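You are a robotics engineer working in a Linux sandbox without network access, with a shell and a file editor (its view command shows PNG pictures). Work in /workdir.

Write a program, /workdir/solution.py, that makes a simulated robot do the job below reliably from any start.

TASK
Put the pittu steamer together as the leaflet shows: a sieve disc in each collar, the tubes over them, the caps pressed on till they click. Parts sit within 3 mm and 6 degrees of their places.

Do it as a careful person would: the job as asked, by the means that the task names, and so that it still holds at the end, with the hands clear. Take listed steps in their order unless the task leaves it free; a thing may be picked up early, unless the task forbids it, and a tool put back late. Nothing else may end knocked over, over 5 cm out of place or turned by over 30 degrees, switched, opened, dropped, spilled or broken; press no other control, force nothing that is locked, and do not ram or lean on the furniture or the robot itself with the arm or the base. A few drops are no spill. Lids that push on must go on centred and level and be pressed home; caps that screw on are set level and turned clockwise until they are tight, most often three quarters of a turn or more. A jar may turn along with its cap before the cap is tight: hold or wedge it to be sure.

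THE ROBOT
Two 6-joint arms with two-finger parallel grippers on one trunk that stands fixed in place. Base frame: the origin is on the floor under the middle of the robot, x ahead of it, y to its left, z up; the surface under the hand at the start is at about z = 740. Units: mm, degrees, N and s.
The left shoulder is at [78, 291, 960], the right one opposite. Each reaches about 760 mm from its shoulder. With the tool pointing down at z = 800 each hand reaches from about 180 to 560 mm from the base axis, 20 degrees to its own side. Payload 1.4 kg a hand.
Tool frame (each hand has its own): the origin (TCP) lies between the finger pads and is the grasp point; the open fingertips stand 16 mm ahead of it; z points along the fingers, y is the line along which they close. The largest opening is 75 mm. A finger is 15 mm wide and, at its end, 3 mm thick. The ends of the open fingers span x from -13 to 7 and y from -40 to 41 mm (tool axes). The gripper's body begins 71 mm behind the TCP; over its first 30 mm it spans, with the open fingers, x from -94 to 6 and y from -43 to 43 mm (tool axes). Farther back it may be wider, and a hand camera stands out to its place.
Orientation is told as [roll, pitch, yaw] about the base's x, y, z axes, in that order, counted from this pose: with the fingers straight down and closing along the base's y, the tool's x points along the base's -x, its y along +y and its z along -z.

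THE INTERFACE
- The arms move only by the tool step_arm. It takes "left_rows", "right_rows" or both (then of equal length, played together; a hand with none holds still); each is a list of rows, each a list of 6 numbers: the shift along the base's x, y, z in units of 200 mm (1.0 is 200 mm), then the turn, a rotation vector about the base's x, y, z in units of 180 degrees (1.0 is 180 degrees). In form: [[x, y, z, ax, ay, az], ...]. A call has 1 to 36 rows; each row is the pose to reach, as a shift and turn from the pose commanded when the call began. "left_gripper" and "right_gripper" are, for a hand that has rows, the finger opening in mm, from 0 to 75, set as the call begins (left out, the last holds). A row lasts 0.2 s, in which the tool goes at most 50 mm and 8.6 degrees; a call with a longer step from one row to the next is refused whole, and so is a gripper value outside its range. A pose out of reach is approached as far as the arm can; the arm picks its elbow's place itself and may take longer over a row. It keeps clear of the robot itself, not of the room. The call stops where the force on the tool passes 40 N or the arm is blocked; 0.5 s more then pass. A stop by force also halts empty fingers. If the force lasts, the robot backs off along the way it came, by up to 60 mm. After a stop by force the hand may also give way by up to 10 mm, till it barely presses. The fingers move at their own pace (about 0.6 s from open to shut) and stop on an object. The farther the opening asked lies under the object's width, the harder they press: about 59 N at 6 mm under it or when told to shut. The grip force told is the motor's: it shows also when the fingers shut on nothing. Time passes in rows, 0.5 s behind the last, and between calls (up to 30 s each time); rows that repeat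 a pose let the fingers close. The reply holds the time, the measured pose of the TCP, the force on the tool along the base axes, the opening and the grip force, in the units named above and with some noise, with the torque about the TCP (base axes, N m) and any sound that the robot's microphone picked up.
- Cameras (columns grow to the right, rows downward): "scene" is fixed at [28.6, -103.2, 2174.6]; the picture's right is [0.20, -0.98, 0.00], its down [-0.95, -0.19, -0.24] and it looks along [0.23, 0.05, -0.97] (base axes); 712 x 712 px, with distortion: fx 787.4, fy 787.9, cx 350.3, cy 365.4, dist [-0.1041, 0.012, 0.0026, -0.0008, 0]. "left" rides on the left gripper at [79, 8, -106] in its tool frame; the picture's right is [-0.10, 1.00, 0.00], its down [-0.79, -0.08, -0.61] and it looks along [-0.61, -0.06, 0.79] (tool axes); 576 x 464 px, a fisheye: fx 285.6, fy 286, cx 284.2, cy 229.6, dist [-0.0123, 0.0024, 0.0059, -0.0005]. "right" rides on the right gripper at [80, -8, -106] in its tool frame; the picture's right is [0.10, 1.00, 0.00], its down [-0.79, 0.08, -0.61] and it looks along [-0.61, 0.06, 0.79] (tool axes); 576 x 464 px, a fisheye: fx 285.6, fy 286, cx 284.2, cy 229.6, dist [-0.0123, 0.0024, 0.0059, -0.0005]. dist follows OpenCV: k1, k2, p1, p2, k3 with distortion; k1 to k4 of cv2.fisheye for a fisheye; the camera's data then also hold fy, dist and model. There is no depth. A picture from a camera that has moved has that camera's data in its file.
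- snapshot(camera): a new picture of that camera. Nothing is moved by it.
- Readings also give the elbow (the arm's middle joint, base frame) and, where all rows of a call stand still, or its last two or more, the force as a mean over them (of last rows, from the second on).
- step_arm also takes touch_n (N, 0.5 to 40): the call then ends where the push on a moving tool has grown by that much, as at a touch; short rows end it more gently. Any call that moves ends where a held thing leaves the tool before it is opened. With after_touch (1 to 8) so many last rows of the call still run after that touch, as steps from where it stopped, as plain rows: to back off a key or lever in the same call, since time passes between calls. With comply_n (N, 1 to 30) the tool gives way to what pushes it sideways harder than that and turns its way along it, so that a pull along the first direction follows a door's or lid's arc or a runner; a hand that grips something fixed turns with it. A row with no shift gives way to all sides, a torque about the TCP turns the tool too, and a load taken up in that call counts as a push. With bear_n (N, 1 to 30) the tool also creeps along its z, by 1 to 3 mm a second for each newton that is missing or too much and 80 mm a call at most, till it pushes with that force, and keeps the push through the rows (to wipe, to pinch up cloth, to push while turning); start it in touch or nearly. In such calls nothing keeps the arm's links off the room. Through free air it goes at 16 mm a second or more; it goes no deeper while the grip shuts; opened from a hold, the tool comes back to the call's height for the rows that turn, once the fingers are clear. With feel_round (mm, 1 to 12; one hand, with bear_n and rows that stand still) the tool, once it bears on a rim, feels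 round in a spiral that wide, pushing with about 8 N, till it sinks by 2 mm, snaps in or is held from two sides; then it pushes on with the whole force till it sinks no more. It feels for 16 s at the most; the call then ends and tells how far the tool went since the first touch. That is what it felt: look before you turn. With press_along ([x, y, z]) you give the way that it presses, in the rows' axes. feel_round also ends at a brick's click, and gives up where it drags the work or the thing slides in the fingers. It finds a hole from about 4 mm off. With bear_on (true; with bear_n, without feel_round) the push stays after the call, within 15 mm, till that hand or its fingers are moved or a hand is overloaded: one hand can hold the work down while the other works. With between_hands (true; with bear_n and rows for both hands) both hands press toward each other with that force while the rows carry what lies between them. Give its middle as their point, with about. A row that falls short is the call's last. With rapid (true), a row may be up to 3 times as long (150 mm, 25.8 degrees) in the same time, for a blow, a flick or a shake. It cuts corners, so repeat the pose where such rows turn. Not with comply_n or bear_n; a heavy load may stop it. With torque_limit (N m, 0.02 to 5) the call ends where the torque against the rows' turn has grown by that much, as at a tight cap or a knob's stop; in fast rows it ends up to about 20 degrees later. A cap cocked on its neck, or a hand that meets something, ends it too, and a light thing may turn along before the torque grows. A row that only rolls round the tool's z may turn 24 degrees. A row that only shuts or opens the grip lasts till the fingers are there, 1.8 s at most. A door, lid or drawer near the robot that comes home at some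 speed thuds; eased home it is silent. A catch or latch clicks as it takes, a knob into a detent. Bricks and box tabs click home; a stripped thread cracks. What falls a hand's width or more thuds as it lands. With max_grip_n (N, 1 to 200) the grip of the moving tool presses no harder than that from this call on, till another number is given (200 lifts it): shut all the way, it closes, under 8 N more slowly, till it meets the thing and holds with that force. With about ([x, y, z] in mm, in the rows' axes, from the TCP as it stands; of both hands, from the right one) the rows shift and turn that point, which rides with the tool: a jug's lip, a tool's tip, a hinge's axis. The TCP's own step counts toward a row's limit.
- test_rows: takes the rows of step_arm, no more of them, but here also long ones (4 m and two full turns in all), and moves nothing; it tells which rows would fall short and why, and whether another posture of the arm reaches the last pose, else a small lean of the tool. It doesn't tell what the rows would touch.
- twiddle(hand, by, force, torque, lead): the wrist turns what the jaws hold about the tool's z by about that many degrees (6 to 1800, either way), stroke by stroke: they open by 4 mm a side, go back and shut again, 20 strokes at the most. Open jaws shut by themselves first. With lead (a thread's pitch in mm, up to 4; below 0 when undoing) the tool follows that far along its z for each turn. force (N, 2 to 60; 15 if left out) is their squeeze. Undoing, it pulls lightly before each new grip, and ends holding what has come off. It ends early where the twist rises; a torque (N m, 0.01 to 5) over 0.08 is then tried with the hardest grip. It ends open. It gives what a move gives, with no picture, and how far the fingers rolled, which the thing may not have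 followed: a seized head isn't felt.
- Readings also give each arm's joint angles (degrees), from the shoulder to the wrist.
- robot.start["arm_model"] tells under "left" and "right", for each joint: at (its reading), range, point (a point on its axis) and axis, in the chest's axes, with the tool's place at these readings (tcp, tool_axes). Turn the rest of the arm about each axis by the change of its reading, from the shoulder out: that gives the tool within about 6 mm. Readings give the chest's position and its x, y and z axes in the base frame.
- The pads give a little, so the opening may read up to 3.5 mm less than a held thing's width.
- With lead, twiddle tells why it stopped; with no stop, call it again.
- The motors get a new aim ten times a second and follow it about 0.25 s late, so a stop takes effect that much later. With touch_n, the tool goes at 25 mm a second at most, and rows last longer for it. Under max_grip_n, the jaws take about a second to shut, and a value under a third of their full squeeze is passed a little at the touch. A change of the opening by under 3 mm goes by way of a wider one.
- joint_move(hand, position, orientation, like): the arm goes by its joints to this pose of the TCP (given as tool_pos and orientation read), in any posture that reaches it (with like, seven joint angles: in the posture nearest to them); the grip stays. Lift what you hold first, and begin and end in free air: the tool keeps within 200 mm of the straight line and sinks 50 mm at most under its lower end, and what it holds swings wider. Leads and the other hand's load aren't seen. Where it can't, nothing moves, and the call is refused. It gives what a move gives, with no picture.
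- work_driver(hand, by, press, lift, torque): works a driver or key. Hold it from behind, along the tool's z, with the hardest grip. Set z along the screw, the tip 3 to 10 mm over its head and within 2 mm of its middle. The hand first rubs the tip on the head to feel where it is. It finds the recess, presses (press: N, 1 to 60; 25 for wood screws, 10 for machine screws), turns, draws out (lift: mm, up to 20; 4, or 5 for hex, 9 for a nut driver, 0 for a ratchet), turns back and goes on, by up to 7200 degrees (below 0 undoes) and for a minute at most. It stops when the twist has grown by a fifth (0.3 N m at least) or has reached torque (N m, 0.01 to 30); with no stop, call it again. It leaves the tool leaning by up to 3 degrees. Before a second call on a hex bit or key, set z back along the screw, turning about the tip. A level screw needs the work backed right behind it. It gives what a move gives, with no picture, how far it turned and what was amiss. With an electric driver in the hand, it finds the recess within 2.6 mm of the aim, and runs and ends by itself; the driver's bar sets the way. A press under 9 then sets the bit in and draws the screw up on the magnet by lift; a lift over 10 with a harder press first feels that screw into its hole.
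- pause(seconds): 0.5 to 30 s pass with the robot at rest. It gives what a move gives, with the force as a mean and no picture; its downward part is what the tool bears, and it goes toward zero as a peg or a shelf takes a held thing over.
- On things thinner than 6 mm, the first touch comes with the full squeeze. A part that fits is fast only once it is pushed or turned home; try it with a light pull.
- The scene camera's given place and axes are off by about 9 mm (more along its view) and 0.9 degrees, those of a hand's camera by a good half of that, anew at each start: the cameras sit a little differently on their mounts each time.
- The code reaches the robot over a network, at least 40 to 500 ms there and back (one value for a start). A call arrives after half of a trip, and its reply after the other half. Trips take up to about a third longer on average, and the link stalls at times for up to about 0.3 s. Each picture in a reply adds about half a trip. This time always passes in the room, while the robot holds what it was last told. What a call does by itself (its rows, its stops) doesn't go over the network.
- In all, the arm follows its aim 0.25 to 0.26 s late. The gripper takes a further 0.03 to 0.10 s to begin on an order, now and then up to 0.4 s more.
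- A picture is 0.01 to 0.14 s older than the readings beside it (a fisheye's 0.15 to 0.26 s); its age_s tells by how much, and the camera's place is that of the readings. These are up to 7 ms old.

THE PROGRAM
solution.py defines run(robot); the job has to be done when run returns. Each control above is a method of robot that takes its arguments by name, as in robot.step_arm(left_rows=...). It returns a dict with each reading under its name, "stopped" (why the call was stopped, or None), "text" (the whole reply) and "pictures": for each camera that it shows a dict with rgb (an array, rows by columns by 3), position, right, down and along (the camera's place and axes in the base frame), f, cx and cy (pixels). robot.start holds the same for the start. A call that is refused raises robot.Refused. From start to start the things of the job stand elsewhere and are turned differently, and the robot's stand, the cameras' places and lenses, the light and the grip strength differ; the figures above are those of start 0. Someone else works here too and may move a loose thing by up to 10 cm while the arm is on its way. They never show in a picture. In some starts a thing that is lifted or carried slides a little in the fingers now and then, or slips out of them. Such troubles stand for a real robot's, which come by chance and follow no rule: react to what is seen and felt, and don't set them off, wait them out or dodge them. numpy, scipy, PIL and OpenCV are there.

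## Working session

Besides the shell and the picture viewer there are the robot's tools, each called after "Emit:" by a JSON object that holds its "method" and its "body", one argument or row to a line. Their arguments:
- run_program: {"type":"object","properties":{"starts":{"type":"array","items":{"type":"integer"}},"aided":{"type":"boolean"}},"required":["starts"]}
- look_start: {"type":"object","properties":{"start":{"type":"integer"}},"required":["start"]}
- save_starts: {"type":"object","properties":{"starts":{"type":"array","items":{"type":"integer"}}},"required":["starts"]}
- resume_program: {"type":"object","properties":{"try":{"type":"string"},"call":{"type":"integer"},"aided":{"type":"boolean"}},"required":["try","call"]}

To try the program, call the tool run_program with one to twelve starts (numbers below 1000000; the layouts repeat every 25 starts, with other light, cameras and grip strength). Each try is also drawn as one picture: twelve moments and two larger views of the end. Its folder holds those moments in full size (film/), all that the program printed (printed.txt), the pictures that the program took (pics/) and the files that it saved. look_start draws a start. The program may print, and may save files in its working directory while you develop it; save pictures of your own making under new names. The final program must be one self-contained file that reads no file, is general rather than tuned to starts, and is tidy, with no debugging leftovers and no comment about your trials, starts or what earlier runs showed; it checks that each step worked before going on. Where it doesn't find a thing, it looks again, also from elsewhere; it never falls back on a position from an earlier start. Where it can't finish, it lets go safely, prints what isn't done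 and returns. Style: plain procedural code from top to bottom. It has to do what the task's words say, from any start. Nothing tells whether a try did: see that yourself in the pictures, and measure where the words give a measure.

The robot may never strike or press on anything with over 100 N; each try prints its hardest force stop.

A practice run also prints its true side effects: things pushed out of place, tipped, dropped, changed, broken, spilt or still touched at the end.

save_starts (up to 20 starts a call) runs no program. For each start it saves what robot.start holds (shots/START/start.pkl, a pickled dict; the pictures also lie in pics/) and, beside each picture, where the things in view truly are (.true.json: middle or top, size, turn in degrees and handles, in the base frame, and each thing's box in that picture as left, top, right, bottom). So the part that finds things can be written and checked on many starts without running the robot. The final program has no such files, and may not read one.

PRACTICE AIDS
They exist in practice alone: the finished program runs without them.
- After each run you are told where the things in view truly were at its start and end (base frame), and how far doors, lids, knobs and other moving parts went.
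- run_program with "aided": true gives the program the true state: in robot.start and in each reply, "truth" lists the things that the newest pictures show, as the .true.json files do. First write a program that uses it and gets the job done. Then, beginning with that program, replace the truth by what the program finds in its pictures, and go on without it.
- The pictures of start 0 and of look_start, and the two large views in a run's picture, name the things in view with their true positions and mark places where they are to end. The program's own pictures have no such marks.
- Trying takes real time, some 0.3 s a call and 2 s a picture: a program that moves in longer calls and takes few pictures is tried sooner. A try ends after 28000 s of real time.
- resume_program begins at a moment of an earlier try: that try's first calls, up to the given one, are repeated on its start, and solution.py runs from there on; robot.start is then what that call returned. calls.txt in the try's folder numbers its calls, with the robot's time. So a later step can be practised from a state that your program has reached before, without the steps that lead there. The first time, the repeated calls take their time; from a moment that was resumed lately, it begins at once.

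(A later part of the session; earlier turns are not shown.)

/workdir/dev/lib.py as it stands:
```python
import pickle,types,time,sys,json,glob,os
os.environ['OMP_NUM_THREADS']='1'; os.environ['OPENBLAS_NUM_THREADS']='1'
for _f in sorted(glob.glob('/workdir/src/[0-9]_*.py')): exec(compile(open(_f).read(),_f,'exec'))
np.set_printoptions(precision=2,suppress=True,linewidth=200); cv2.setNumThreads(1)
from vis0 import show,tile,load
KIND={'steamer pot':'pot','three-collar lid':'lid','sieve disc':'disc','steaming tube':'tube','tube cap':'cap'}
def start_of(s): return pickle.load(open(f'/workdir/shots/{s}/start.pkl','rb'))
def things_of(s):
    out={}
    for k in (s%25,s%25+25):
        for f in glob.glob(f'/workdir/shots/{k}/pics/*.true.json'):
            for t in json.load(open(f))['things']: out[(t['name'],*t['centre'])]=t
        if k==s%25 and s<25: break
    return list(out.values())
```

Emit:
{"method": "run_program", "body": {
  "starts": [300,304,306,307,309,312,314,315,316,318,320,324],
  "aided": true
}}

```text
start 300: the program ran to its end; ended at 749 s after 278 calls; force stops 0; side effects: none; picture: runs/020_start300/film.png
truly, at the start (base frame, mm): steamer pot middle [484.0, 94.0, 781.0], turned 72.0 degrees; three-collar lid middle [617.0, 360.0, 753.0], turned 13.0 degrees; sieve disc middle [317.0, -1.0, 751.0], turned -108.0 degrees; steaming tube middle [506.0, -122.0, 802.0], turned 75.0 degrees; sieve disc middle [370.0, 428.0, 751.0], turned 12.0 degrees; steaming tube middle [536.0, -408.0, 802.0], turned -111.0 degrees; sieve disc middle [279.0, 225.0, 751.0], turned 114.0 degrees; steaming tube middle [396.0, -238.0, 802.0], turned 79.0 degrees; tube cap middle [287.0, -294.0, 755.0], turned 127.0 degrees; tube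 cap middle [367.0, -120.0, 755.0], turned -166.0 degrees; tube cap middle [403.0, -366.0, 755.0], turned -146.0 degrees
truly, at the end (base frame, mm): steamer pot middle [441.0, 9.0, 781.0], turned 61.0 degrees; three-collar lid middle [442.0, 8.0, 827.0], turned -37.0 degrees; steaming tube middle [389.0, 14.0, 887.0], turned 92.0 degrees; steaming tube middle [472.0, 50.0, 887.0], turned -58.0 degrees; steaming tube middle [461.0, -39.0, 887.0], turned 141.0 degrees; tube cap middle [389.0, 14.0, 953.0], turned 104.0 degrees; tube cap middle [472.0, 50.0, 953.0], turned -137.0 degrees; tube cap middle [461.0, -39.0, 953.0], turned -102.0 degrees; wide pierced sleeve middle [445.0, -545.0, 778.0], turned -90.0 degrees; stove wick middle [310.0, -624.0, 774.0], turned -90.0 degrees; stove wick middle [350.0, -624.0, 774.0], turned -90.0 degrees; stove wick middle [310.0, -660.0, 774.0], turned -90.0 degrees; stove wick middle [350.0, -660.0, 774.0], turned -90.0 degrees; wick block middle [330.0, -660.0, 753.0], turned -90.0 degrees
The steamer is put together.

start 304: the program ran to its end; ended at 746 s after 298 calls; force stops 0; side effects: none; picture: runs/020_start304/film.png
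truly, at the start (base frame, mm): steamer pot middle [541.0, -10.0, 781.0], turned -95.0 degrees; three-collar lid middle [537.0, 237.0, 753.0], turned 12.0 degrees; sieve disc middle [314.0, 67.0, 751.0], turned 78.0 degrees; steaming tube middle [603.0, -183.0, 802.0], turned -89.0 degrees; sieve disc middle [353.0, 196.0, 751.0], turned -83.0 degrees; steaming tube middle [619.0, -304.0, 802.0], turned 40.0 degrees; sieve disc middle [363.0, 288.0, 751.0], turned 22.0 degrees; steaming tube middle [503.0, -282.0, 802.0], turned -22.0 degrees; tube cap middle [516.0, -193.0, 755.0], turned 81.0 degrees; tube cap middle [385.0, -84.0, 755.0], turned -3.0 degrees; tube cap middle [386.0, -181.0, 755.0], turned 28.0 degrees; stove wick middle [360.0, -624.0, 774.0], turned -90.0 degrees; stove wick middle [400.0, -624.0, 774.0], turned -90.0 degrees; stove wick middle [360.0, -660.0, 774.0], turned -90.0 degrees; wide pierced sleeve middle [495.0, -545.0, 778.0], turned -90.0 degrees; stove wick middle [400.0, -660.0, 774.0], turned -90.0 degrees
truly, at the end (base frame, mm): steamer pot middle [399.0, -34.0, 781.0], turned -90.0 degrees; three-collar lid middle [398.0, -35.0, 827.0], turned -45.0 degrees; sieve disc middle [348.0, -22.0, 846.0], turned 93.0 degrees; steaming tube middle [411.0, -85.0, 887.0], turned -31.0 degrees; sieve disc middle [435.0, 2.0, 846.0], turned -102.0 degrees; steaming tube middle [347.0, -21.0, 887.0], turned 85.0 degrees; sieve disc middle [411.0, -85.0, 846.0], turned -23.0 degrees; steaming tube middle [434.0, 2.0, 887.0], turned 14.0 degrees; tube cap middle [434.0, 2.0, 953.0], turned 106.0 degrees; tube cap middle [411.0, -85.0, 953.0], turned -6.0 degrees; tube cap middle [347.0, -21.0, 953.0], turned 53.0 degrees; stove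 wick middle [360.0, -624.0, 774.0], turned -90.0 degrees; wide pierced sleeve middle [495.0, -545.0, 778.0], turned -90.0 degrees; stove wick middle [400.0, -624.0, 774.0], turned -90.0 degrees; stove wick middle [360.0, -660.0, 774.0], turned -90.0 degrees
The steamer is put together.

start 306: the program ran to its end; ended at 754 s after 287 calls; force stops 0; side effects: none; picture: runs/020_start306/film.png
truly, at the start (base frame, mm): steamer pot middle [540.0, -28.0, 781.0], turned -94.0 degrees; three-collar lid middle [595.0, 292.0, 753.0], turned -85.0 degrees; sieve disc middle [369.0, 58.0, 751.0], turned -36.0 degrees; steaming tube middle [649.0, -213.0, 802.0], turned 166.0 degrees; sieve disc middle [431.0, 156.0, 751.0], turned 104.0 degrees; steaming tube middle [608.0, -400.0, 802.0], turned -1.0 degrees; sieve disc middle [442.0, 382.0, 751.0], turned 29.0 degrees; steaming tube middle [507.0, -198.0, 802.0], turned 165.0 degrees; tube cap middle [385.0, -357.0, 755.0], turned -156.0 degrees; tube cap middle [399.0, -252.0, 755.0], turned -128.0 degrees; tube cap middle [521.0, -376.0, 755.0], turned -106.0 degrees; stove wick middle [410.0, -624.0, 774.0], turned -90.0 degrees; stove wick middle [410.0, -660.0, 774.0], turned -90.0 degrees; stove wick middle [450.0, -624.0, 774.0], turned -90.0 degrees; stove wick middle [450.0, -660.0, 774.0], turned -90.0 degrees; stove wick middle [410.0, -696.0, 774.0], turned -90.0 degrees
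truly, at the end (base frame, mm): steamer pot middle [447.0, -49.0, 781.0], turned -109.0 degrees; three-collar lid middle [448.0, -50.0, 827.0], turned -103.0 degrees; sieve disc middle [433.0, 0.0, 846.0], turned -36.0 degrees; steaming tube middle [413.0, -88.0, 887.0], turned -149.0 degrees; sieve disc middle [499.0, -62.0, 846.0], turned 86.0 degrees; steaming tube middle [432.0, 0.0, 887.0], turned 49.0 degrees; sieve disc middle [413.0, -88.0, 846.0], turned -32.0 degrees; steaming tube middle [498.0, -61.0, 887.0], turned -179.0 degrees; tube cap middle [432.0, 0.0, 953.0], turned -107.0 degrees; tube cap middle [498.0, -61.0, 953.0], turned -108.0 degrees; tube cap middle [413.0, -88.0, 953.0], turned -65.0 degrees; stove wick middle [410.0, -624.0, 774.0], turned -90.0 degrees
The steamer is put together.

start 307: the program ran to its end; ended at 887 s after 333 calls; force stops 0; side effects: none; picture: runs/020_start307/film.png
truly, at the start (base frame, mm): steamer pot middle [618.0, -44.0, 781.0], turned -106.0 degrees; three-collar lid middle [654.0, 267.0, 753.0], turned 11.0 degrees; sieve disc middle [492.0, 148.0, 751.0], turned 108.0 degrees; steaming tube middle [681.0, -266.0, 802.0], turned 116.0 degrees; sieve disc middle [406.0, 86.0, 751.0], turned 19.0 degrees; steaming tube middle [791.0, -380.0, 802.0], turned -35.0 degrees; sieve disc middle [437.0, 231.0, 751.0], turned 20.0 degrees; steaming tube middle [454.0, -322.0, 802.0], turned 33.0 degrees; tube cap middle [413.0, -121.0, 755.0], turned 29.0 degrees; tube cap middle [582.0, -225.0, 755.0], turned 94.0 degrees; tube cap middle [559.0, -440.0, 755.0], turned 59.0 degrees; stove wick middle [460.0, -674.0, 774.0], turned -90.0 degrees; stove wick middle [460.0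, -710.0, 774.0], turned -90.0 degrees; stove wick middle [500.0, -674.0, 774.0], turned -90.0 degrees; wick block middle [480.0, -710.0, 753.0], turned -90.0 degrees; stove wick middle [460.0, -746.0, 774.0], turned -90.0 degrees
truly, at the end (base frame, mm): steamer pot middle [503.0, -10.0, 781.0], turned -115.0 degrees; three-collar lid middle [503.0, -10.0, 827.0], turned -36.0 degrees; steaming tube middle [524.0, -58.0, 887.0], turned 160.0 degrees; steaming tube middle [451.0, -6.0, 887.0], turned -32.0 degrees; steaming tube middle [533.0, 32.0, 887.0], turned 72.0 degrees; tube cap middle [524.0, -58.0, 953.0], turned 30.0 degrees; tube cap middle [451.0, -6.0, 953.0], turned 122.0 degrees; tube cap middle [533.0, 32.0, 953.0], turned 110.0 degrees
The steamer is put together.

start 309: the program ran to its end; ended at 922 s after 334 calls; force stops 0; side effects: none; picture: runs/020_start309/film.png
truly, at the start (base frame, mm): steamer pot middle [609.0, -67.0, 781.0], turned -82.0 degrees; three-collar lid middle [608.0, 234.0, 753.0], turned -94.0 degrees; sieve disc middle [388.0, 47.0, 751.0], turned 132.0 degrees; steaming tube middle [565.0, -241.0, 802.0], turned 125.0 degrees; sieve disc middle [442.0, 261.0, 751.0], turned -3.0 degrees; steaming tube middle [744.0, -340.0, 802.0], turned -50.0 degrees; sieve disc middle [403.0, 379.0, 751.0], turned 26.0 degrees; steaming tube middle [672.0, -449.0, 802.0], turned 65.0 degrees; tube cap middle [390.0, -70.0, 755.0], turned -105.0 degrees; tube cap middle [457.0, -283.0, 755.0], turned -62.0 degrees; tube cap middle [486.0, -459.0, 755.0], turned 80.0 degrees; stove wick middle [410.0, -674.0, 774.0], turned -90.0 degrees; stove wick middle [450.0, -674.0, 774.0], turned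 -90.0 degrees; stove wick middle [410.0, -710.0, 774.0], turned -90.0 degrees; wide pierced sleeve middle [545.0, -595.0, 778.0], turned -90.0 degrees; stove wick middle [450.0, -710.0, 774.0], turned -90.0 degrees
truly, at the end (base frame, mm): steamer pot middle [448.0, -65.0, 781.0], turned -93.0 degrees; three-collar lid middle [448.0, -66.0, 827.0], turned -103.0 degrees; sieve disc middle [499.0, -78.0, 846.0], turned 149.0 degrees; steaming tube middle [499.0, -77.0, 887.0], turned 146.0 degrees; sieve disc middle [413.0, -104.0, 846.0], turned -46.0 degrees; steaming tube middle [412.0, -104.0, 887.0], turned 2.0 degrees; sieve disc middle [432.0, -16.0, 846.0], turned -27.0 degrees; steaming tube middle [433.0, -17.0, 887.0], turned 76.0 degrees; tube cap middle [499.0, -77.0, 953.0], turned -113.0 degrees; tube cap middle [433.0, -17.0, 953.0], turned -27.0 degrees; tube cap middle [412.0, -104.0, 953.0], turned 129.0 degrees
The steamer is put together.

start 312: the program ran to its end; ended at 705 s after 274 calls; force stops 0; side effects: none; picture: runs/020_start312/film.png
truly, at the start (base frame, mm): steamer pot middle [465.0, -69.0, 781.0], turned -66.0 degrees; three-collar lid middle [484.0, 231.0, 753.0], turned -107.0 degrees; sieve disc middle [278.0, -33.0, 751.0], turned 111.0 degrees; steaming tube middle [544.0, -272.0, 802.0], turned 89.0 degrees; sieve disc middle [304.0, 155.0, 751.0], turned 125.0 degrees; steaming tube middle [606.0, -371.0, 802.0], turned -112.0 degrees; sieve disc middle [405.0, 402.0, 751.0], turned -55.0 degrees; steaming tube middle [344.0, -432.0, 802.0], turned -41.0 degrees; tube cap middle [476.0, -438.0, 755.0], turned -18.0 degrees; tube cap middle [276.0, -135.0, 755.0], turned 125.0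 degrees; tube cap middle [389.0, -303.0, 755.0], turned 12.0 degrees; stove wick middle [310.0, -674.0, 774.0], turned -90.0 degrees; stove wick middle [350.0, -674.0, 774.0], turned -90.0 degrees; wide pierced sleeve middle [445.0, -595.0, 778.0], turned -90.0 degrees; stove wick middle [310.0, -710.0, 774.0], turned -90.0 degrees; stove wick middle [350.0, -710.0, 774.0], turned -90.0 degrees
truly, at the end (base frame, mm): steamer pot middle [465.0, -68.0, 781.0], turned -66.0 degrees; three-collar lid middle [466.0, -69.0, 827.0], turned -167.0 degrees; sieve disc middle [477.0, -120.0, 846.0], turned 84.0 degrees; steaming tube middle [477.0, -120.0, 887.0], turned 149.0 degrees; sieve disc middle [504.0, -33.0, 846.0], turned 94.0 degrees; steaming tube middle [416.0, -54.0, 887.0], turned -70.0 degrees; sieve disc middle [416.0, -55.0, 846.0], turned -117.0 degrees; steaming tube middle [503.0, -34.0, 887.0], turned 15.0 degrees; tube cap middle [503.0, -34.0, 953.0], turned 31.0 degrees; tube cap middle [477.0, -120.0, 953.0], turned 91.0 degrees; tube cap middle [416.0, -54.0, 953.0], turned 48.0 degrees; wide pierced sleeve middle [445.0, -595.0, 778.0], turned -90.0 degrees; stove wick middle [310.0, -674.0, 774.0], turned -90.0 degrees; stove wick middle [350.0, -674.0, 774.0], turned -90.0 degrees
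The steamer is put together.

start 314: the program ran to its end; ended at 865 s after 330 calls; force stops 0; side effects: none; picture: runs/020_start314/film.png
truly, at the start (base frame, mm): steamer pot middle [629.0, 14.0, 781.0], turned -96.0 degrees; three-collar lid middle [652.0, 247.0, 753.0], turned -2.0 degrees; sieve disc middle [437.0, -280.0, 751.0], turned 172.0 degrees; steaming tube middle [639.0, -260.0, 802.0], turned 57.0 degrees; sieve disc middle [494.0, 213.0, 751.0], turned -169.0 degrees; steaming tube middle [775.0, -295.0, 802.0], turned -36.0 degrees; sieve disc middle [473.0, 299.0, 751.0], turned -146.0 degrees; steaming tube middle [528.0, -321.0, 802.0], turned 173.0 degrees; tube cap middle [447.0, -20.0, 755.0], turned 19.0 degrees; tube cap middle [488.0, -171.0, 755.0], turned -41.0 degrees; tube cap middle [435.0, -362.0, 755.0], turned -158.0 degrees; stove wick middle [460.0, -624.0, 774.0], turned -90.0 degrees; stove wick middle [460.0, -660.0, 774.0], turned -90.0 degrees; stove wick middle [500.0, -624.0, 774.0], turned -90.0 degrees; stove wick middle [460.0, -696.0, 774.0], turned -90.0 degrees; wick block middle [480.0, -660.0, 753.0], turned -90.0 degrees
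truly, at the end (base frame, mm): steamer pot middle [490.0, -34.0, 781.0], turned -125.0 degrees; three-collar lid middle [491.0, -34.0, 827.0], turned -38.0 degrees; sieve disc middle [511.0, -82.0, 846.0], turned -165.0 degrees; steaming tube middle [511.0, -83.0, 887.0], turned 97.0 degrees; sieve disc middle [523.0, 7.0, 846.0], turned 170.0 degrees; steaming tube middle [438.0, -27.0, 887.0], turned -20.0 degrees; sieve disc middle [439.0, -27.0, 846.0], turned 173.0 degrees; steaming tube middle [523.0, 7.0, 887.0], turned -151.0 degrees; tube cap middle [438.0, -27.0, 953.0], turned 19.0 degrees; tube cap middle [523.0, 7.0, 953.0], turned -89.0 degrees; tube cap middle [511.0, -83.0, 953.0], turned -123.0 degrees
The steamer is put together.

start 315: the program ran to its end; ended at 796 s after 292 calls; force stops 0; side effects: none; picture: runs/020_start315/film.png
truly, at the start (base frame, mm): steamer pot middle [541.0, 58.0, 781.0], turned -7.0 degrees; three-collar lid middle [575.0, 404.0, 753.0], turned -180.0 degrees; sieve disc middle [468.0, 221.0, 751.0], turned 48.0 degrees; steaming tube middle [614.0, -133.0, 802.0], turned -98.0 degrees; sieve disc middle [403.0, 449.0, 751.0], turned -58.0 degrees; steaming tube middle [551.0, -234.0, 802.0], turned 22.0 degrees; sieve disc middle [350.0, 197.0, 751.0], turned -60.0 degrees; steaming tube middle [510.0, -124.0, 802.0], turned 101.0 degrees; tube cap middle [334.0, -14.0, 755.0], turned 1.0 degrees; tube cap middle [352.0, -114.0, 755.0], turned 33.0 degrees; tube cap middle [435.0, -238.0, 755.0], turned -120.0 degrees; stove wick middle [360.0, -574.0, 774.0], turned -90.0 degrees; stove wick middle [400.0, -574.0, 774.0], turned -90.0 degrees; stove wick middle [360.0,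 -610.0, 774.0], turned -90.0 degrees; wide pierced sleeve middle [495.0, -495.0, 778.0], turned -90.0 degrees; stove wick middle [400.0, -610.0, 774.0], turned -90.0 degrees
truly, at the end (base frame, mm): steamer pot middle [401.0, 19.0, 781.0], turned -17.0 degrees; three-collar lid middle [400.0, 19.0, 827.0], turned 140.0 degrees; sieve disc middle [382.0, 68.0, 846.0], turned 23.0 degrees; steaming tube middle [367.0, -21.0, 887.0], turned -72.0 degrees; sieve disc middle [452.0, 10.0, 846.0], turned -118.0 degrees; steaming tube middle [382.0, 67.0, 887.0], turned 64.0 degrees; sieve disc middle [367.0, -20.0, 846.0], turned -86.0 degrees; steaming tube middle [451.0, 9.0, 887.0], turned 118.0 degrees; tube cap middle [451.0, 9.0, 953.0], turned -6.0 degrees; tube cap middle [367.0, -21.0, 953.0], turned 22.0 degrees; tube cap middle [382.0, 67.0, 953.0], turned -81.0 degrees; stove wick middle [360.0, -574.0, 774.0], turned -90.0 degrees; stove wick middle [400.0, -574.0, 774.0], turned -90.0 degrees; stove wick middle [360.0, -610.0, 774.0], turned -90.0 degrees; wide pierced sleeve middle [495.0, -495.0, 778.0], turned -90.0 degrees; stove wick middle [400.0, -610.0, 774.0], turned -90.0 degrees
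The steamer is put together.

start 316: the program ran to its end; ended at 1028 s after 299 calls; force stops 0; side effects: none; picture: runs/020_start316/film.png
truly, at the start (base frame, mm): steamer pot middle [502.0, -120.0, 781.0], turned 8.0 degrees; three-collar lid middle [533.0, 116.0, 753.0], turned -2.0 degrees; sieve disc middle [372.0, 273.0, 751.0], turned -13.0 degrees; steaming tube middle [360.0, -475.0, 802.0], turned -113.0 degrees; sieve disc middle [343.0, 63.0, 751.0], turned 150.0 degrees; steaming tube middle [535.0, -534.0, 802.0], turned -140.0 degrees; sieve disc middle [356.0, -48.0, 751.0], turned -98.0 degrees; steaming tube middle [307.0, -136.0, 802.0], turned 3.0 degrees; tube cap middle [551.0, -296.0, 755.0], turned -124.0 degrees; tube cap middle [341.0, -354.0, 755.0], turned -13.0 degrees; tube cap middle [258.0, -462.0, 755.0], turned 66.0 degrees; stove wick middle [310.0, -774.0, 774.0], turned -90.0 degrees; wide pierced sleeve middle [445.0, -695.0, 778.0], turned -90.0 degrees; stove wick middle [350.0, -774.0, 774.0], turned -90.0 degrees; stove wick middle [310.0, -810.0, 774.0], turned -90.0 degrees; stove wick middle [350.0, -810.0, 774.0], turned -90.0 degrees
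truly, at the end (base frame, mm): steamer pot middle [410.0, -45.0, 781.0], turned 20.0 degrees; three-collar lid middle [411.0, -47.0, 827.0], turned -25.0 degrees; sieve disc middle [433.0, 1.0, 846.0], turned -47.0 degrees; steaming tube middle [349.0, -409.0, 802.0], turned -103.0 degrees; sieve disc middle [442.0, -90.0, 846.0], turned 164.0 degrees; steaming tube middle [535.0, -534.0, 802.0], turned -140.0 degrees; sieve disc middle [448.0, -329.0, 751.0], turned -102.0 degrees; steaming tube middle [307.0, -136.0, 802.0], turned 3.0 degrees; tube cap middle [512.0, -249.0, 755.0], turned -115.0 degrees; tube cap middle [391.0, -250.0, 755.0], turned 6.0 degrees; tube cap middle [258.0, -462.0, 755.0], turned 66.0 degrees; leaflet middle [753.0, -139.0, 873.0], turned -90.0 degrees
Not in place: disc, tube, tube, tube, cap, cap, cap

start 318: the program ran to its end; ended at 984 s after 357 calls; force stops 0; side effects: none; picture: runs/020_start318/film.png
truly, at the start (base frame, mm): steamer pot middle [625.0, -85.0, 781.0], turned 89.0 degrees; three-collar lid middle [581.0, 196.0, 753.0], turned -81.0 degrees; sieve disc middle [396.0, -296.0, 751.0], turned 91.0 degrees; steaming tube middle [520.0, -283.0, 802.0], turned -157.0 degrees; sieve disc middle [398.0, 316.0, 751.0], turned -88.0 degrees; steaming tube middle [762.0, -379.0, 802.0], turned 0.0 degrees; sieve disc middle [486.0, 10.0, 751.0], turned -91.0 degrees; steaming tube middle [577.0, -473.0, 802.0], turned 173.0 degrees; tube cap middle [463.0, -88.0, 755.0], turned -111.0 degrees; tube cap middle [371.0, -84.0, 755.0], turned -73.0 degrees; tube cap middle [471.0, -424.0, 755.0], turned 122.0 degrees; stove wick middle [410.0, -724.0, 774.0], turned -90.0 degrees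; stove wick middle [450.0, -724.0, 774.0], turned -90.0 degrees; stove wick middle [410.0, -760.0, 774.0], turned -90.0 degrees; stove wick middle [450.0, -760.0, 774.0], turned -90.0 degrees; wick block middle [430.0, -760.0, 753.0], turned -90.0 degrees
truly, at the end (base frame, mm): steamer pot middle [449.0, -5.0, 781.0], turned 87.0 degrees; three-collar lid middle [449.0, -6.0, 827.0], turned -99.0 degrees; steaming tube middle [430.0, 43.0, 887.0], turned -117.0 degrees; steaming tube middle [418.0, -47.0, 887.0], turned 65.0 degrees; steaming tube middle [500.0, -14.0, 887.0], turned -137.0 degrees; tube cap middle [430.0, 43.0, 953.0], turned -102.0 degrees; tube cap middle [500.0, -14.0, 953.0], turned -74.0 degrees; tube cap middle [418.0, -47.0, 953.0], turned 174.0 degrees
The steamer is put together.

start 320: the program ran to its end; ended at 819 s after 309 calls; force stops 0; side effects: none; picture: runs/020_start320/film.png
truly, at the start (base frame, mm): steamer pot middle [597.0, 69.0, 781.0], turned 96.0 degrees; three-collar lid middle [561.0, 332.0, 753.0], turned -81.0 degrees; sieve disc middle [436.0, -5.0, 751.0], turned -96.0 degrees; steaming tube middle [656.0, -209.0, 802.0], turned -15.0 degrees; sieve disc middle [381.0, 376.0, 751.0], turned 81.0 degrees; steaming tube middle [594.0, -99.0, 802.0], turned 1.0 degrees; sieve disc middle [391.0, 108.0, 751.0], turned -1.0 degrees; steaming tube middle [469.0, -336.0, 802.0], turned -93.0 degrees; tube cap middle [591.0, -361.0, 755.0], turned 156.0 degrees; tube cap middle [534.0, -219.0, 755.0], turned -41.0 degrees; tube cap middle [422.0, -197.0, 755.0], turned 177.0 degrees; stove wick middle [410.0, -574.0, 774.0], turned -90.0 degrees; stove wick middle [410.0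, -610.0, 774.0], turned -90.0 degrees; stove wick middle [450.0, -574.0, 774.0], turned -90.0 degrees; stove wick middle [410.0, -646.0, 774.0], turned -90.0 degrees; stove wick middle [450.0, -610.0, 774.0], turned -90.0 degrees
truly, at the end (base frame, mm): steamer pot middle [445.0, -37.0, 781.0], turned 97.0 degrees; three-collar lid middle [445.0, -37.0, 827.0], turned -100.0 degrees; sieve disc middle [411.0, -76.0, 846.0], turned -101.0 degrees; steaming tube middle [427.0, 12.0, 887.0], turned -23.0 degrees; sieve disc middle [427.0, 12.0, 846.0], turned 29.0 degrees; steaming tube middle [411.0, -77.0, 887.0], turned -8.0 degrees; sieve disc middle [495.0, -46.0, 846.0], turned -2.0 degrees; steaming tube middle [495.0, -46.0, 887.0], turned -57.0 degrees; tube cap middle [411.0, -77.0, 953.0], turned -164.0 degrees; tube cap middle [427.0, 12.0, 953.0], turned -10.0 degrees; tube cap middle [495.0, -46.0, 953.0], turned -168.0 degrees; stove wick middle [410.0, -574.0, 774.0], turned -90.0 degrees; stove wick middle [450.0, -574.0, 774.0], turned -90.0 degrees; stove wick middle [410.0, -610.0, 774.0], turned -90.0 degrees; wide pierced sleeve middle [545.0, -495.0, 778.0], turned -90.0 degrees; stove wick middle [450.0, -610.0, 774.0], turned -90.0 degrees
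The steamer is put together.

start 324: the program ran to its end; ended at 874 s after 321 calls; force stops 0; side effects: none; picture: runs/020_start324/film.png
truly, at the start (base frame, mm): steamer pot middle [576.0, -57.0, 781.0], turned 179.0 degrees; three-collar lid middle [556.0, 261.0, 753.0], turned -84.0 degrees; sieve disc middle [352.0, 356.0, 751.0], turned 89.0 degrees; steaming tube middle [505.0, -422.0, 802.0], turned 101.0 degrees; sieve disc middle [605.0, 112.0, 751.0], turned 92.0 degrees; steaming tube middle [730.0, -357.0, 802.0], turned 10.0 degrees; sieve disc middle [406.0, -8.0, 751.0], turned 144.0 degrees; steaming tube middle [584.0, -324.0, 802.0], turned 150.0 degrees; tube cap middle [411.0, -334.0, 755.0], turned 170.0 degrees; tube cap middle [498.0, -226.0, 755.0], turned -91.0 degrees; tube cap middle [366.0, -132.0, 755.0], turned 135.0 degrees; stove wick middle [360.0, -624.0, 774.0], turned -90.0 degrees; stove wick middle [400.0, -624.0, 774.0], turned -90.0 degrees; stove wick middle [360.0, -660.0, 774.0], turned -90.0 degrees; stove wick middle [400.0, -660.0, 774.0], turned -90.0 degrees; wide pierced sleeve middle [495.0, -545.0, 778.0], turned -90.0 degrees
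truly, at the end (base frame, mm): steamer pot middle [396.0, 3.0, 781.0], turned -146.0 degrees; three-collar lid middle [395.0, 2.0, 827.0], turned -101.0 degrees; sieve disc middle [361.0, -37.0, 846.0], turned 30.0 degrees; steaming tube middle [378.0, 51.0, 887.0], turned 165.0 degrees; sieve disc middle [379.0, 51.0, 846.0], turned 73.0 degrees; steaming tube middle [361.0, -37.0, 887.0], turned 56.0 degrees; sieve disc middle [446.0, -8.0, 846.0], turned 148.0 degrees; steaming tube middle [445.0, -7.0, 887.0], turned -170.0 degrees; tube cap middle [445.0, -7.0, 953.0], turned -147.0 degrees; tube cap middle [378.0, 51.0, 953.0], turned -53.0 degrees; tube cap middle [361.0, -37.0, 953.0], turned 107.0 degrees; stove wick middle [360.0, -624.0, 774.0], turned -90.0 degrees; wide pierced sleeve middle [495.0, -545.0, 778.0], turned -90.0 degrees; stove wick middle [400.0, -624.0, 774.0], turned -90.0 degrees; stove wick middle [360.0, -660.0, 774.0], turned -90.0 degrees
The steamer is put together.
```

```bash
cd /workdir; for d in runs/020_*; do echo "== $(basename $d) taps $(grep -c tapped $d/dev.txt) plans $(grep -c PLAN $d/dev.txt) $(tail -1 $d/dev.txt)"; grep -E "FAILED|LOST|GIVENUP|follow|STOPPED|refused|none|Error|\* MISSED|hunted" $d/dev.txt | grep -vE '^\[(8|15) ' | cut -c1-130 | head -14; done; grep -E "PLAN|FAILED|LOST|hunted|found" runs/020_start316/dev.txt | cut -c1-150
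```

```text
== 020_start300 taps 10 plans 12 [278 748] cpu 110.624655644
[229 618]   GIVENUP cap [ 366.19 -118.92  739.99]
[229 618] FAILED cap
== 020_start304 taps 10 plans 12 [298 746] cpu 108.282600416
== 020_start306 taps 10 plans 11 [287 753] cpu 102.482241474
== 020_start307 taps 13 plans 13 [333 886] cpu 112.334596873
[281 750]   GIVENUP cap [ 559.26 -444.29  739.98]
[281 750] FAILED cap
== 020_start309 taps 13 plans 13 [334 921] cpu 110.305120186
== 020_start312 taps 10 plans 10 [274 705] cpu 98.151324045
== 020_start314 taps 11 plans 14 [330 865] cpu 109.682067489
[61 169]   GIVENUP lid [653.47 246.02 740.58]
[61 169] FAILED lid
== 020_start315 taps 10 plans 12 [292 795] cpu 107.021575206
== 020_start316 taps 3 plans 15 [299 1019] cpu 597.950145209
[20 81] hunted cap 0.25406221665639406 [ 259.56 -462.94  755.5 ] 8.537736462515939e-07 0.0
[34 142] hunted cap 0.2977860715415114 [640.62   8.6  761.44] 134.46571231540878 -178.90981308745265
[66 280] hunted cap 0.303603335564058 [ 698.89 -134.28  773.23] 136.48048788328336 -25.684429432925135
[98 412] hunted cap 0.3231432244337772 [644.36 -77.42 755.97] 133.2574884006677 179.05097513755504
[296 1019] PLAN none
[297 1019] PLAN none
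[298 1019] PLAN none
== 020_start318 taps 10 plans 15 [357 983] cpu 118.840305269
== 020_start320 taps 10 plans 12 [309 819] cpu 115.699686477
== 020_start324 taps 10 plans 13 [321 874] cpu 104.223897155
[6 6] found scene lid [534. 126.] 0.8
[6 6] found scene pot [ 506. -110.] 0.94
[6 6] found scene cap [ 350. -342.] 0.95
[6 6] found scene cap [ 562. -282.] 0.94
[6 6] found scene disc [354.  74.] 0.86
[6 6] found scene disc [382. 282.] 0.85
[6 6] found scene disc [366. -38.] 0.81
[6 6] found scene tube [ 550. -522.] 0.53
[6 6] found scene tube [ 322. -126.] 0.46
[17 64] found right tube [ 358. -474.] 0.58
[20 81] hunted cap 0.25406221665639406 [ 259.56 -462.94  755.5 ] 8.537736462515939e-07 0.0
[34 142] hunted cap 0.2977860715415114 [640.62   8.6  761.44] 134.46571231540878 -178.90981308745265
[34 142] PLAN disc [357. -48.] -> [ 470. -430.  740.] right lean 18 yaw -18 cost 21 6
[66 280] hunted cap 0.303603335564058 [ 698.89 -134.28  773.23] 136.48048788328336 -25.684429432925135
[66 280] PLAN pot [ 502. -121.] -> [414. -46. 740.] right lean 18 yaw 36 cost 15 14
[98 412] hunted cap 0.3231432244337772 [644.36 -77.42 755.97] 133.2574884006677 179.05097513755504
[98 412] PLAN lid [535. 116.] -> [411. -46. 814.] left lean 18 yaw -25 cost 16 12
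[122 498] PLAN disc [373. 272.] -> [433.   0. 835.] left lean 18 yaw -39 cost 11 1
[142 557] PLAN disc [344.  63.] -> [442. -90. 836.] left lean 39 yaw -46 cost 21 6
[166 628] PLAN disc [ 466. -430.] -> [ 450. -330.  740.] right lean 18 yaw -4 cost 17 6
[184 682] PLAN cap [ 340. -355.] -> [ 470. -430.  740.] right lean 18 yaw -18 cost 5 1
[203 739] PLAN cap [ 471. -431.] -> [ 390. -250.  740.] right lean 18 yaw 9 cost 16 1
[221 794] PLAN tube [ 359. -476.] -> [ 470. -430.  740.] right lean 18 yaw -18 cost 11 1
[240 850] PLAN cap [ 551. -297.] -> [ 350. -450.  740.] right lean 26 yaw -27 cost 17 2
[258 907] PLAN cap [ 347. -453.] -> [ 510. -250.  740.] right lean 18 yaw 6 cost 6 1
[277 965] PLAN tube [ 471. -431.] -> [ 350. -410.  740.] right lean 18 yaw -21 cost 21 1
[296 1019] PLAN none
[297 1019] PLAN none
[298 1019] PLAN none
```

```bash
cd /workdir && ls runs/020_start316/o*.jpg | tail -5; python - <<'E'
import cv2,numpy as np,glob
d='runs/020_start316/'
a=[cv2.resize(cv2.imread(d+f'o{n}.jpg'),(760,612) if n not in('297',) else (612,612)) for n in ('015','017','297')]
m=cv2.resize(cv2.imread(d+'map.png'),(908,500)); 
top=np.hstack(a[:2]); bot=np.zeros((612,1520,3),np.uint8); bot[:,:612]=a[2]; bot[:500,612:]=m
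cv2.imwrite('view/a.png',np.vstack([top,bot]))
E
```

```text
runs/020_start316/o294.jpg
runs/020_start316/o296.jpg
runs/020_start316/o297.jpg
runs/020_start316/o298.jpg
runs/020_start316/o299.jpg
```

View /workdir/view/a.png

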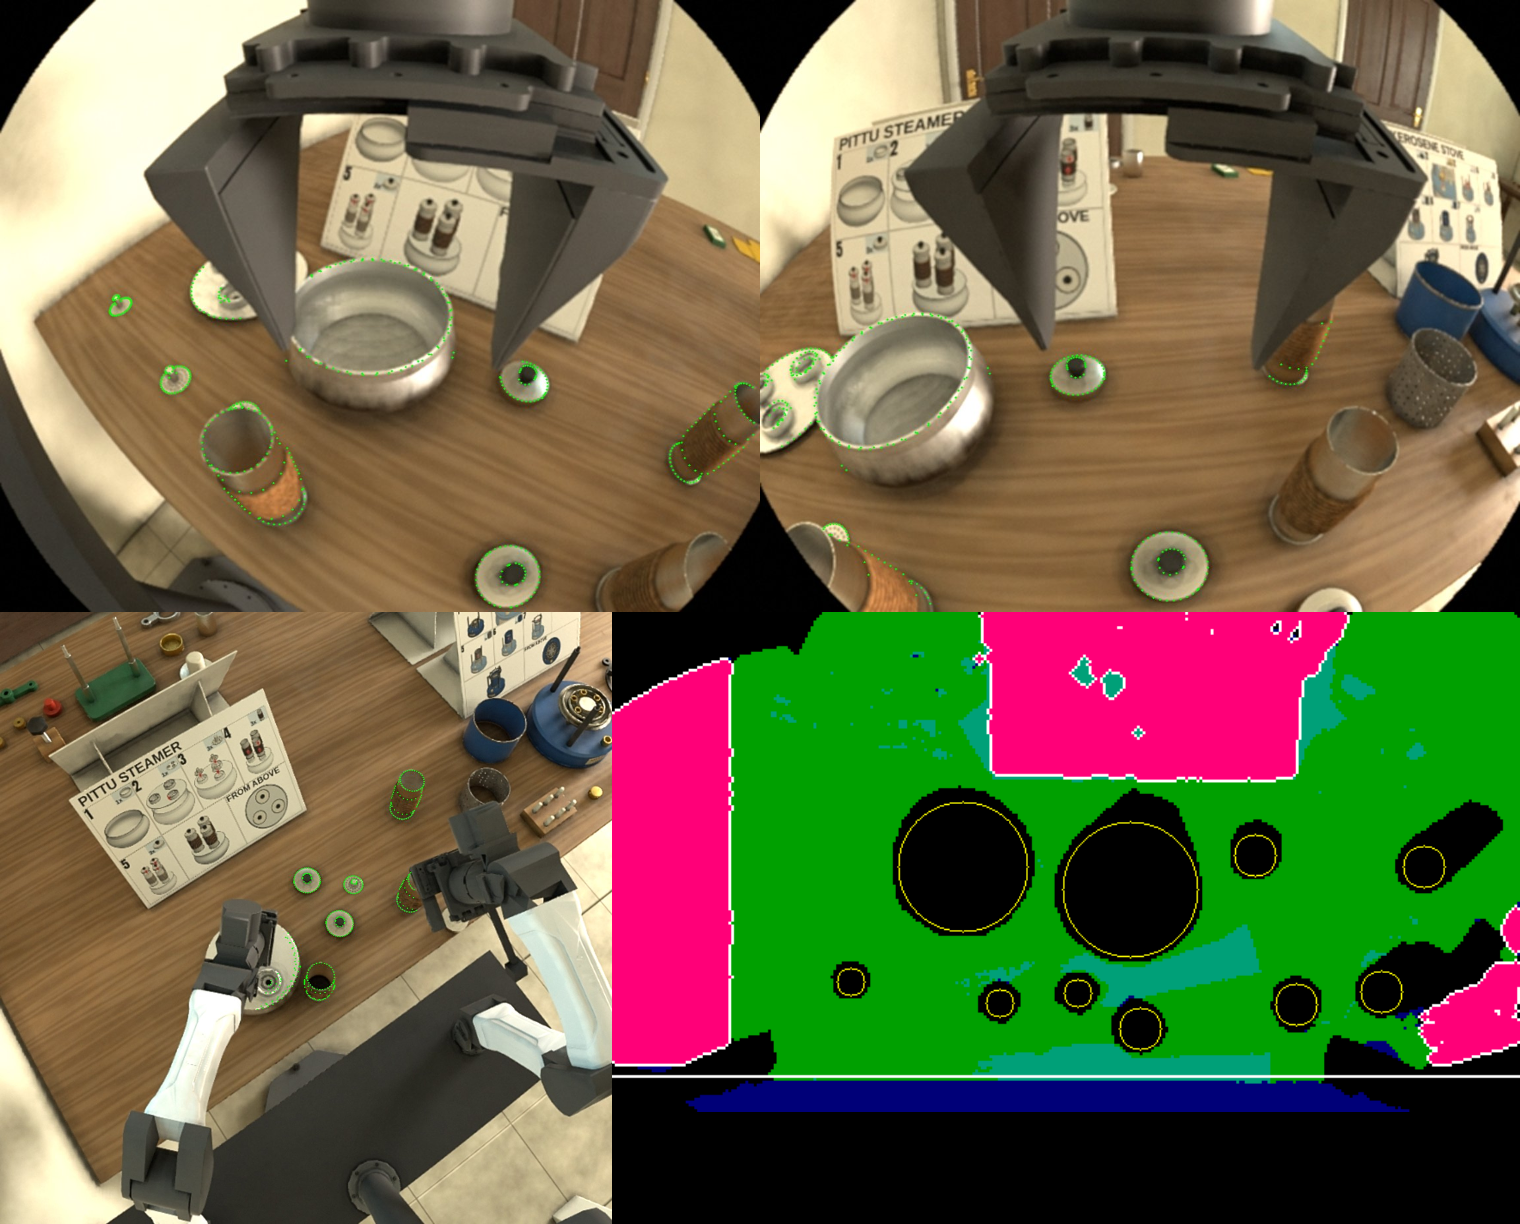

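```bash
cd /workdir && cat dev/t16.py dev/sv.py
```

```text
from lib import *
import lib
def log(*a,**k): pass
lib.log=log
def world(s):
    class R: pass
    r=R(); r.start=start_of(s); job=begin(r); P=cell_places(); clutter=np.zeros(AREA_CELLS,bool); xs=[]
    for t in things_of(s):
        if t['name'] in KIND:
            p=[p for p in job['parts'] if p['kind']==KIND[t['name']] and p['pose'] is None]
            if p: p[0].update(pose=shift(*t['centre'][:2],TABLE)@turn(2,t['yaw']+90.),trust=2); xs.append(t['centre'][0]-t['size'][0]/2)
    pot=known(job,'pot')[0]['pose'][:2,3]
    far=max([p['pose'][0,3]+SHAPES[p['kind']]['radius'] for p in known(job) if abs(p["pose"][1,3]-pot[1])<200+SHAPES[p["kind"]]["radius"]])
    clutter|=(P[...,0]>far+35)&(abs(P[...,1]-pot[1])<200); clutter|=(P[...,1]<-590)|(P[...,1]>560)
    job['room']=ndimage.distance_transform_edt(~clutter)*CELL; job['inside']=P[...,0]-(min(xs)-15); job['floor']=np.minimum(job['room'],job['inside'])
    for arm in job['arms'].values(): arm['read']=REST.copy()
    return job
def sim(s):
    job=world(s); out=[f"{s}: pot {known(job,'pot')[0]['pose'][:2,3].round()} n={len(known(job))}"]; t=time.time()
    for n in range(25):
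        kind=next((k for k in STEPS if loose(job,k)),None)
        if kind is None: break
        p=plan_next(job,kind)
        if p['cost']==np.inf: out.append('STUCK '+kind+str([(q['pose'][:2,3].round(),[(w['arm']['hand'][0],w['lean'],round(w['cost'],0) if w['cost']<1e9 else None) for w in ways_to_grip(job,q)[:4]]) for q in loose(job,kind)])); break
        part=p['part']; place=seat_place(p['seat'])
        q=joints_for(p['arm'],tool_at(p['hold'],shift(*place),p['yaw']))
        out.append(f"{part['kind']}{'' if p['seat'][0] is not None else '>%d,%d'%tuple(place[:2])} {p['arm']['hand'][0]}{p['lean']} {p['cost']-p['strain']:.0f}+{p['strain']:.0f}"+(f" J{q[2]:.0f}" if q[2]<60 else ''))
        part['pose']=tool_at(p['hold'],shift(*place),p['yaw'])@inv(p['grasp'])
        part['seat']=p['seat'] if p['seat'][0] is not None else None; part['moves']+=1; part['done']=part['seat'] is not None
    print(' | '.join(out),f'{time.time()-t:.0f}s',flush=True)
if __name__=='__main__':
    from multiprocessing import Pool
    Pool(2).map(sim,[int(a) for a in sys.argv[1:]] or range(25),1)
"""Replays the survey of recorded runs with the present source and compares what it finds with the truth."""
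import lib
from lib import *
from PIL import Image
OUT=[]
def log(*a,level=1):
    if str(a[0]).strip() in ('hunted','GIVENUP'): OUT.append(' '.join(str(x) for x in a))
lib.log=log; lib.report=lambda *a: None
class Fake:
    class Refused(Exception): pass
    def __init__(s,run):
        d=f'/workdir/runs/{run}'; s.L=pickle.load(open(d+'/log.pkl','rb')); s.start=pickle.load(open(d+'/start.pkl','rb')); s.i=0
        for c,p in s.start['pictures'].items(): p['rgb']=np.array(Image.open(f'{d}/pics/000_{c}.png').convert('RGB'))
        files=sorted([f for f in glob.glob(d+'/pics/*.png') if not os.path.basename(f).startswith('000')],key=lambda f:int(os.path.basename(f).split('_')[0]))
        s.files=dict(zip([i for i,e in enumerate(s.L) if e[0]=='snapshot'],files)); s.truth={}
    def snapshot(s,camera):
        while s.L[s.i][0]!='snapshot': s.i+=1
        r=s.L[s.i][2]; pic=dict(r['pictures'][camera],rgb=np.array(Image.open(s.files[s.i]).convert('RGB'))); s.i+=1
        for t in r.get('truth') or []:
            if t['name'] in KIND: s.truth[(t['name'],round(t['centre'][0]/10),round(t['centre'][1]/10))]=t
        return dict(pictures={camera:pic})
    def move(s,**k):
        if s.L[s.i][0]!='snapshot': s.i+=1
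        return s.L[s.i-1][2]
    step_arm=joint_move=pause=move
def one(run):
    OUT.clear(); t0=time.time(); r=Fake(run); job=begin(r)
    try: survey(job)
    except Exception as e:
        import traceback; print(run,traceback.format_exc()[-600:]); return []
    T=list(r.truth.values()); d=lambda k,p: min([norm(p[:2,3]-t['centre'][:2]) for t in T if KIND[t['name']]==k]+[999])
    print(run,'missing',[p['kind'] for p in missing(job)],'wrong',[(p['kind'],p['pose'][:2,3].round()) for p in known(job) if d(p['kind'],p['pose'])>20],OUT,f'{time.time()-t0:.0f}s',flush=True)
    return [(run,c,k,d(k,p)<32,sc,p[:2,3]) for c,k,p,sc in job['cands']]
if __name__=='__main__':
    from multiprocessing import Pool
    runs=[os.path.basename(d) for a in sys.argv[1:] for d in sorted(glob.glob(f'/workdir/runs/{a}*')) if os.path.exists(d+'/start.pkl')]
    C=sum(Pool(2).map(one,runs,1),[]); pickle.dump(C,open('/tmp/cands.pkl','wb'))
    for k in SURE:
        print(k,'true',np.percentile([c[4] for c in C if c[2]==k and c[3]],(2,10,25,50,90)),'false',[(c[0][2:].replace('start',''),c[1][0],round(float(c[4]),2),*c[5].astype(int).tolist()) for c in sorted(C,key=lambda c:-c[4]) if c[2]==k and not c[3]][:6])
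```

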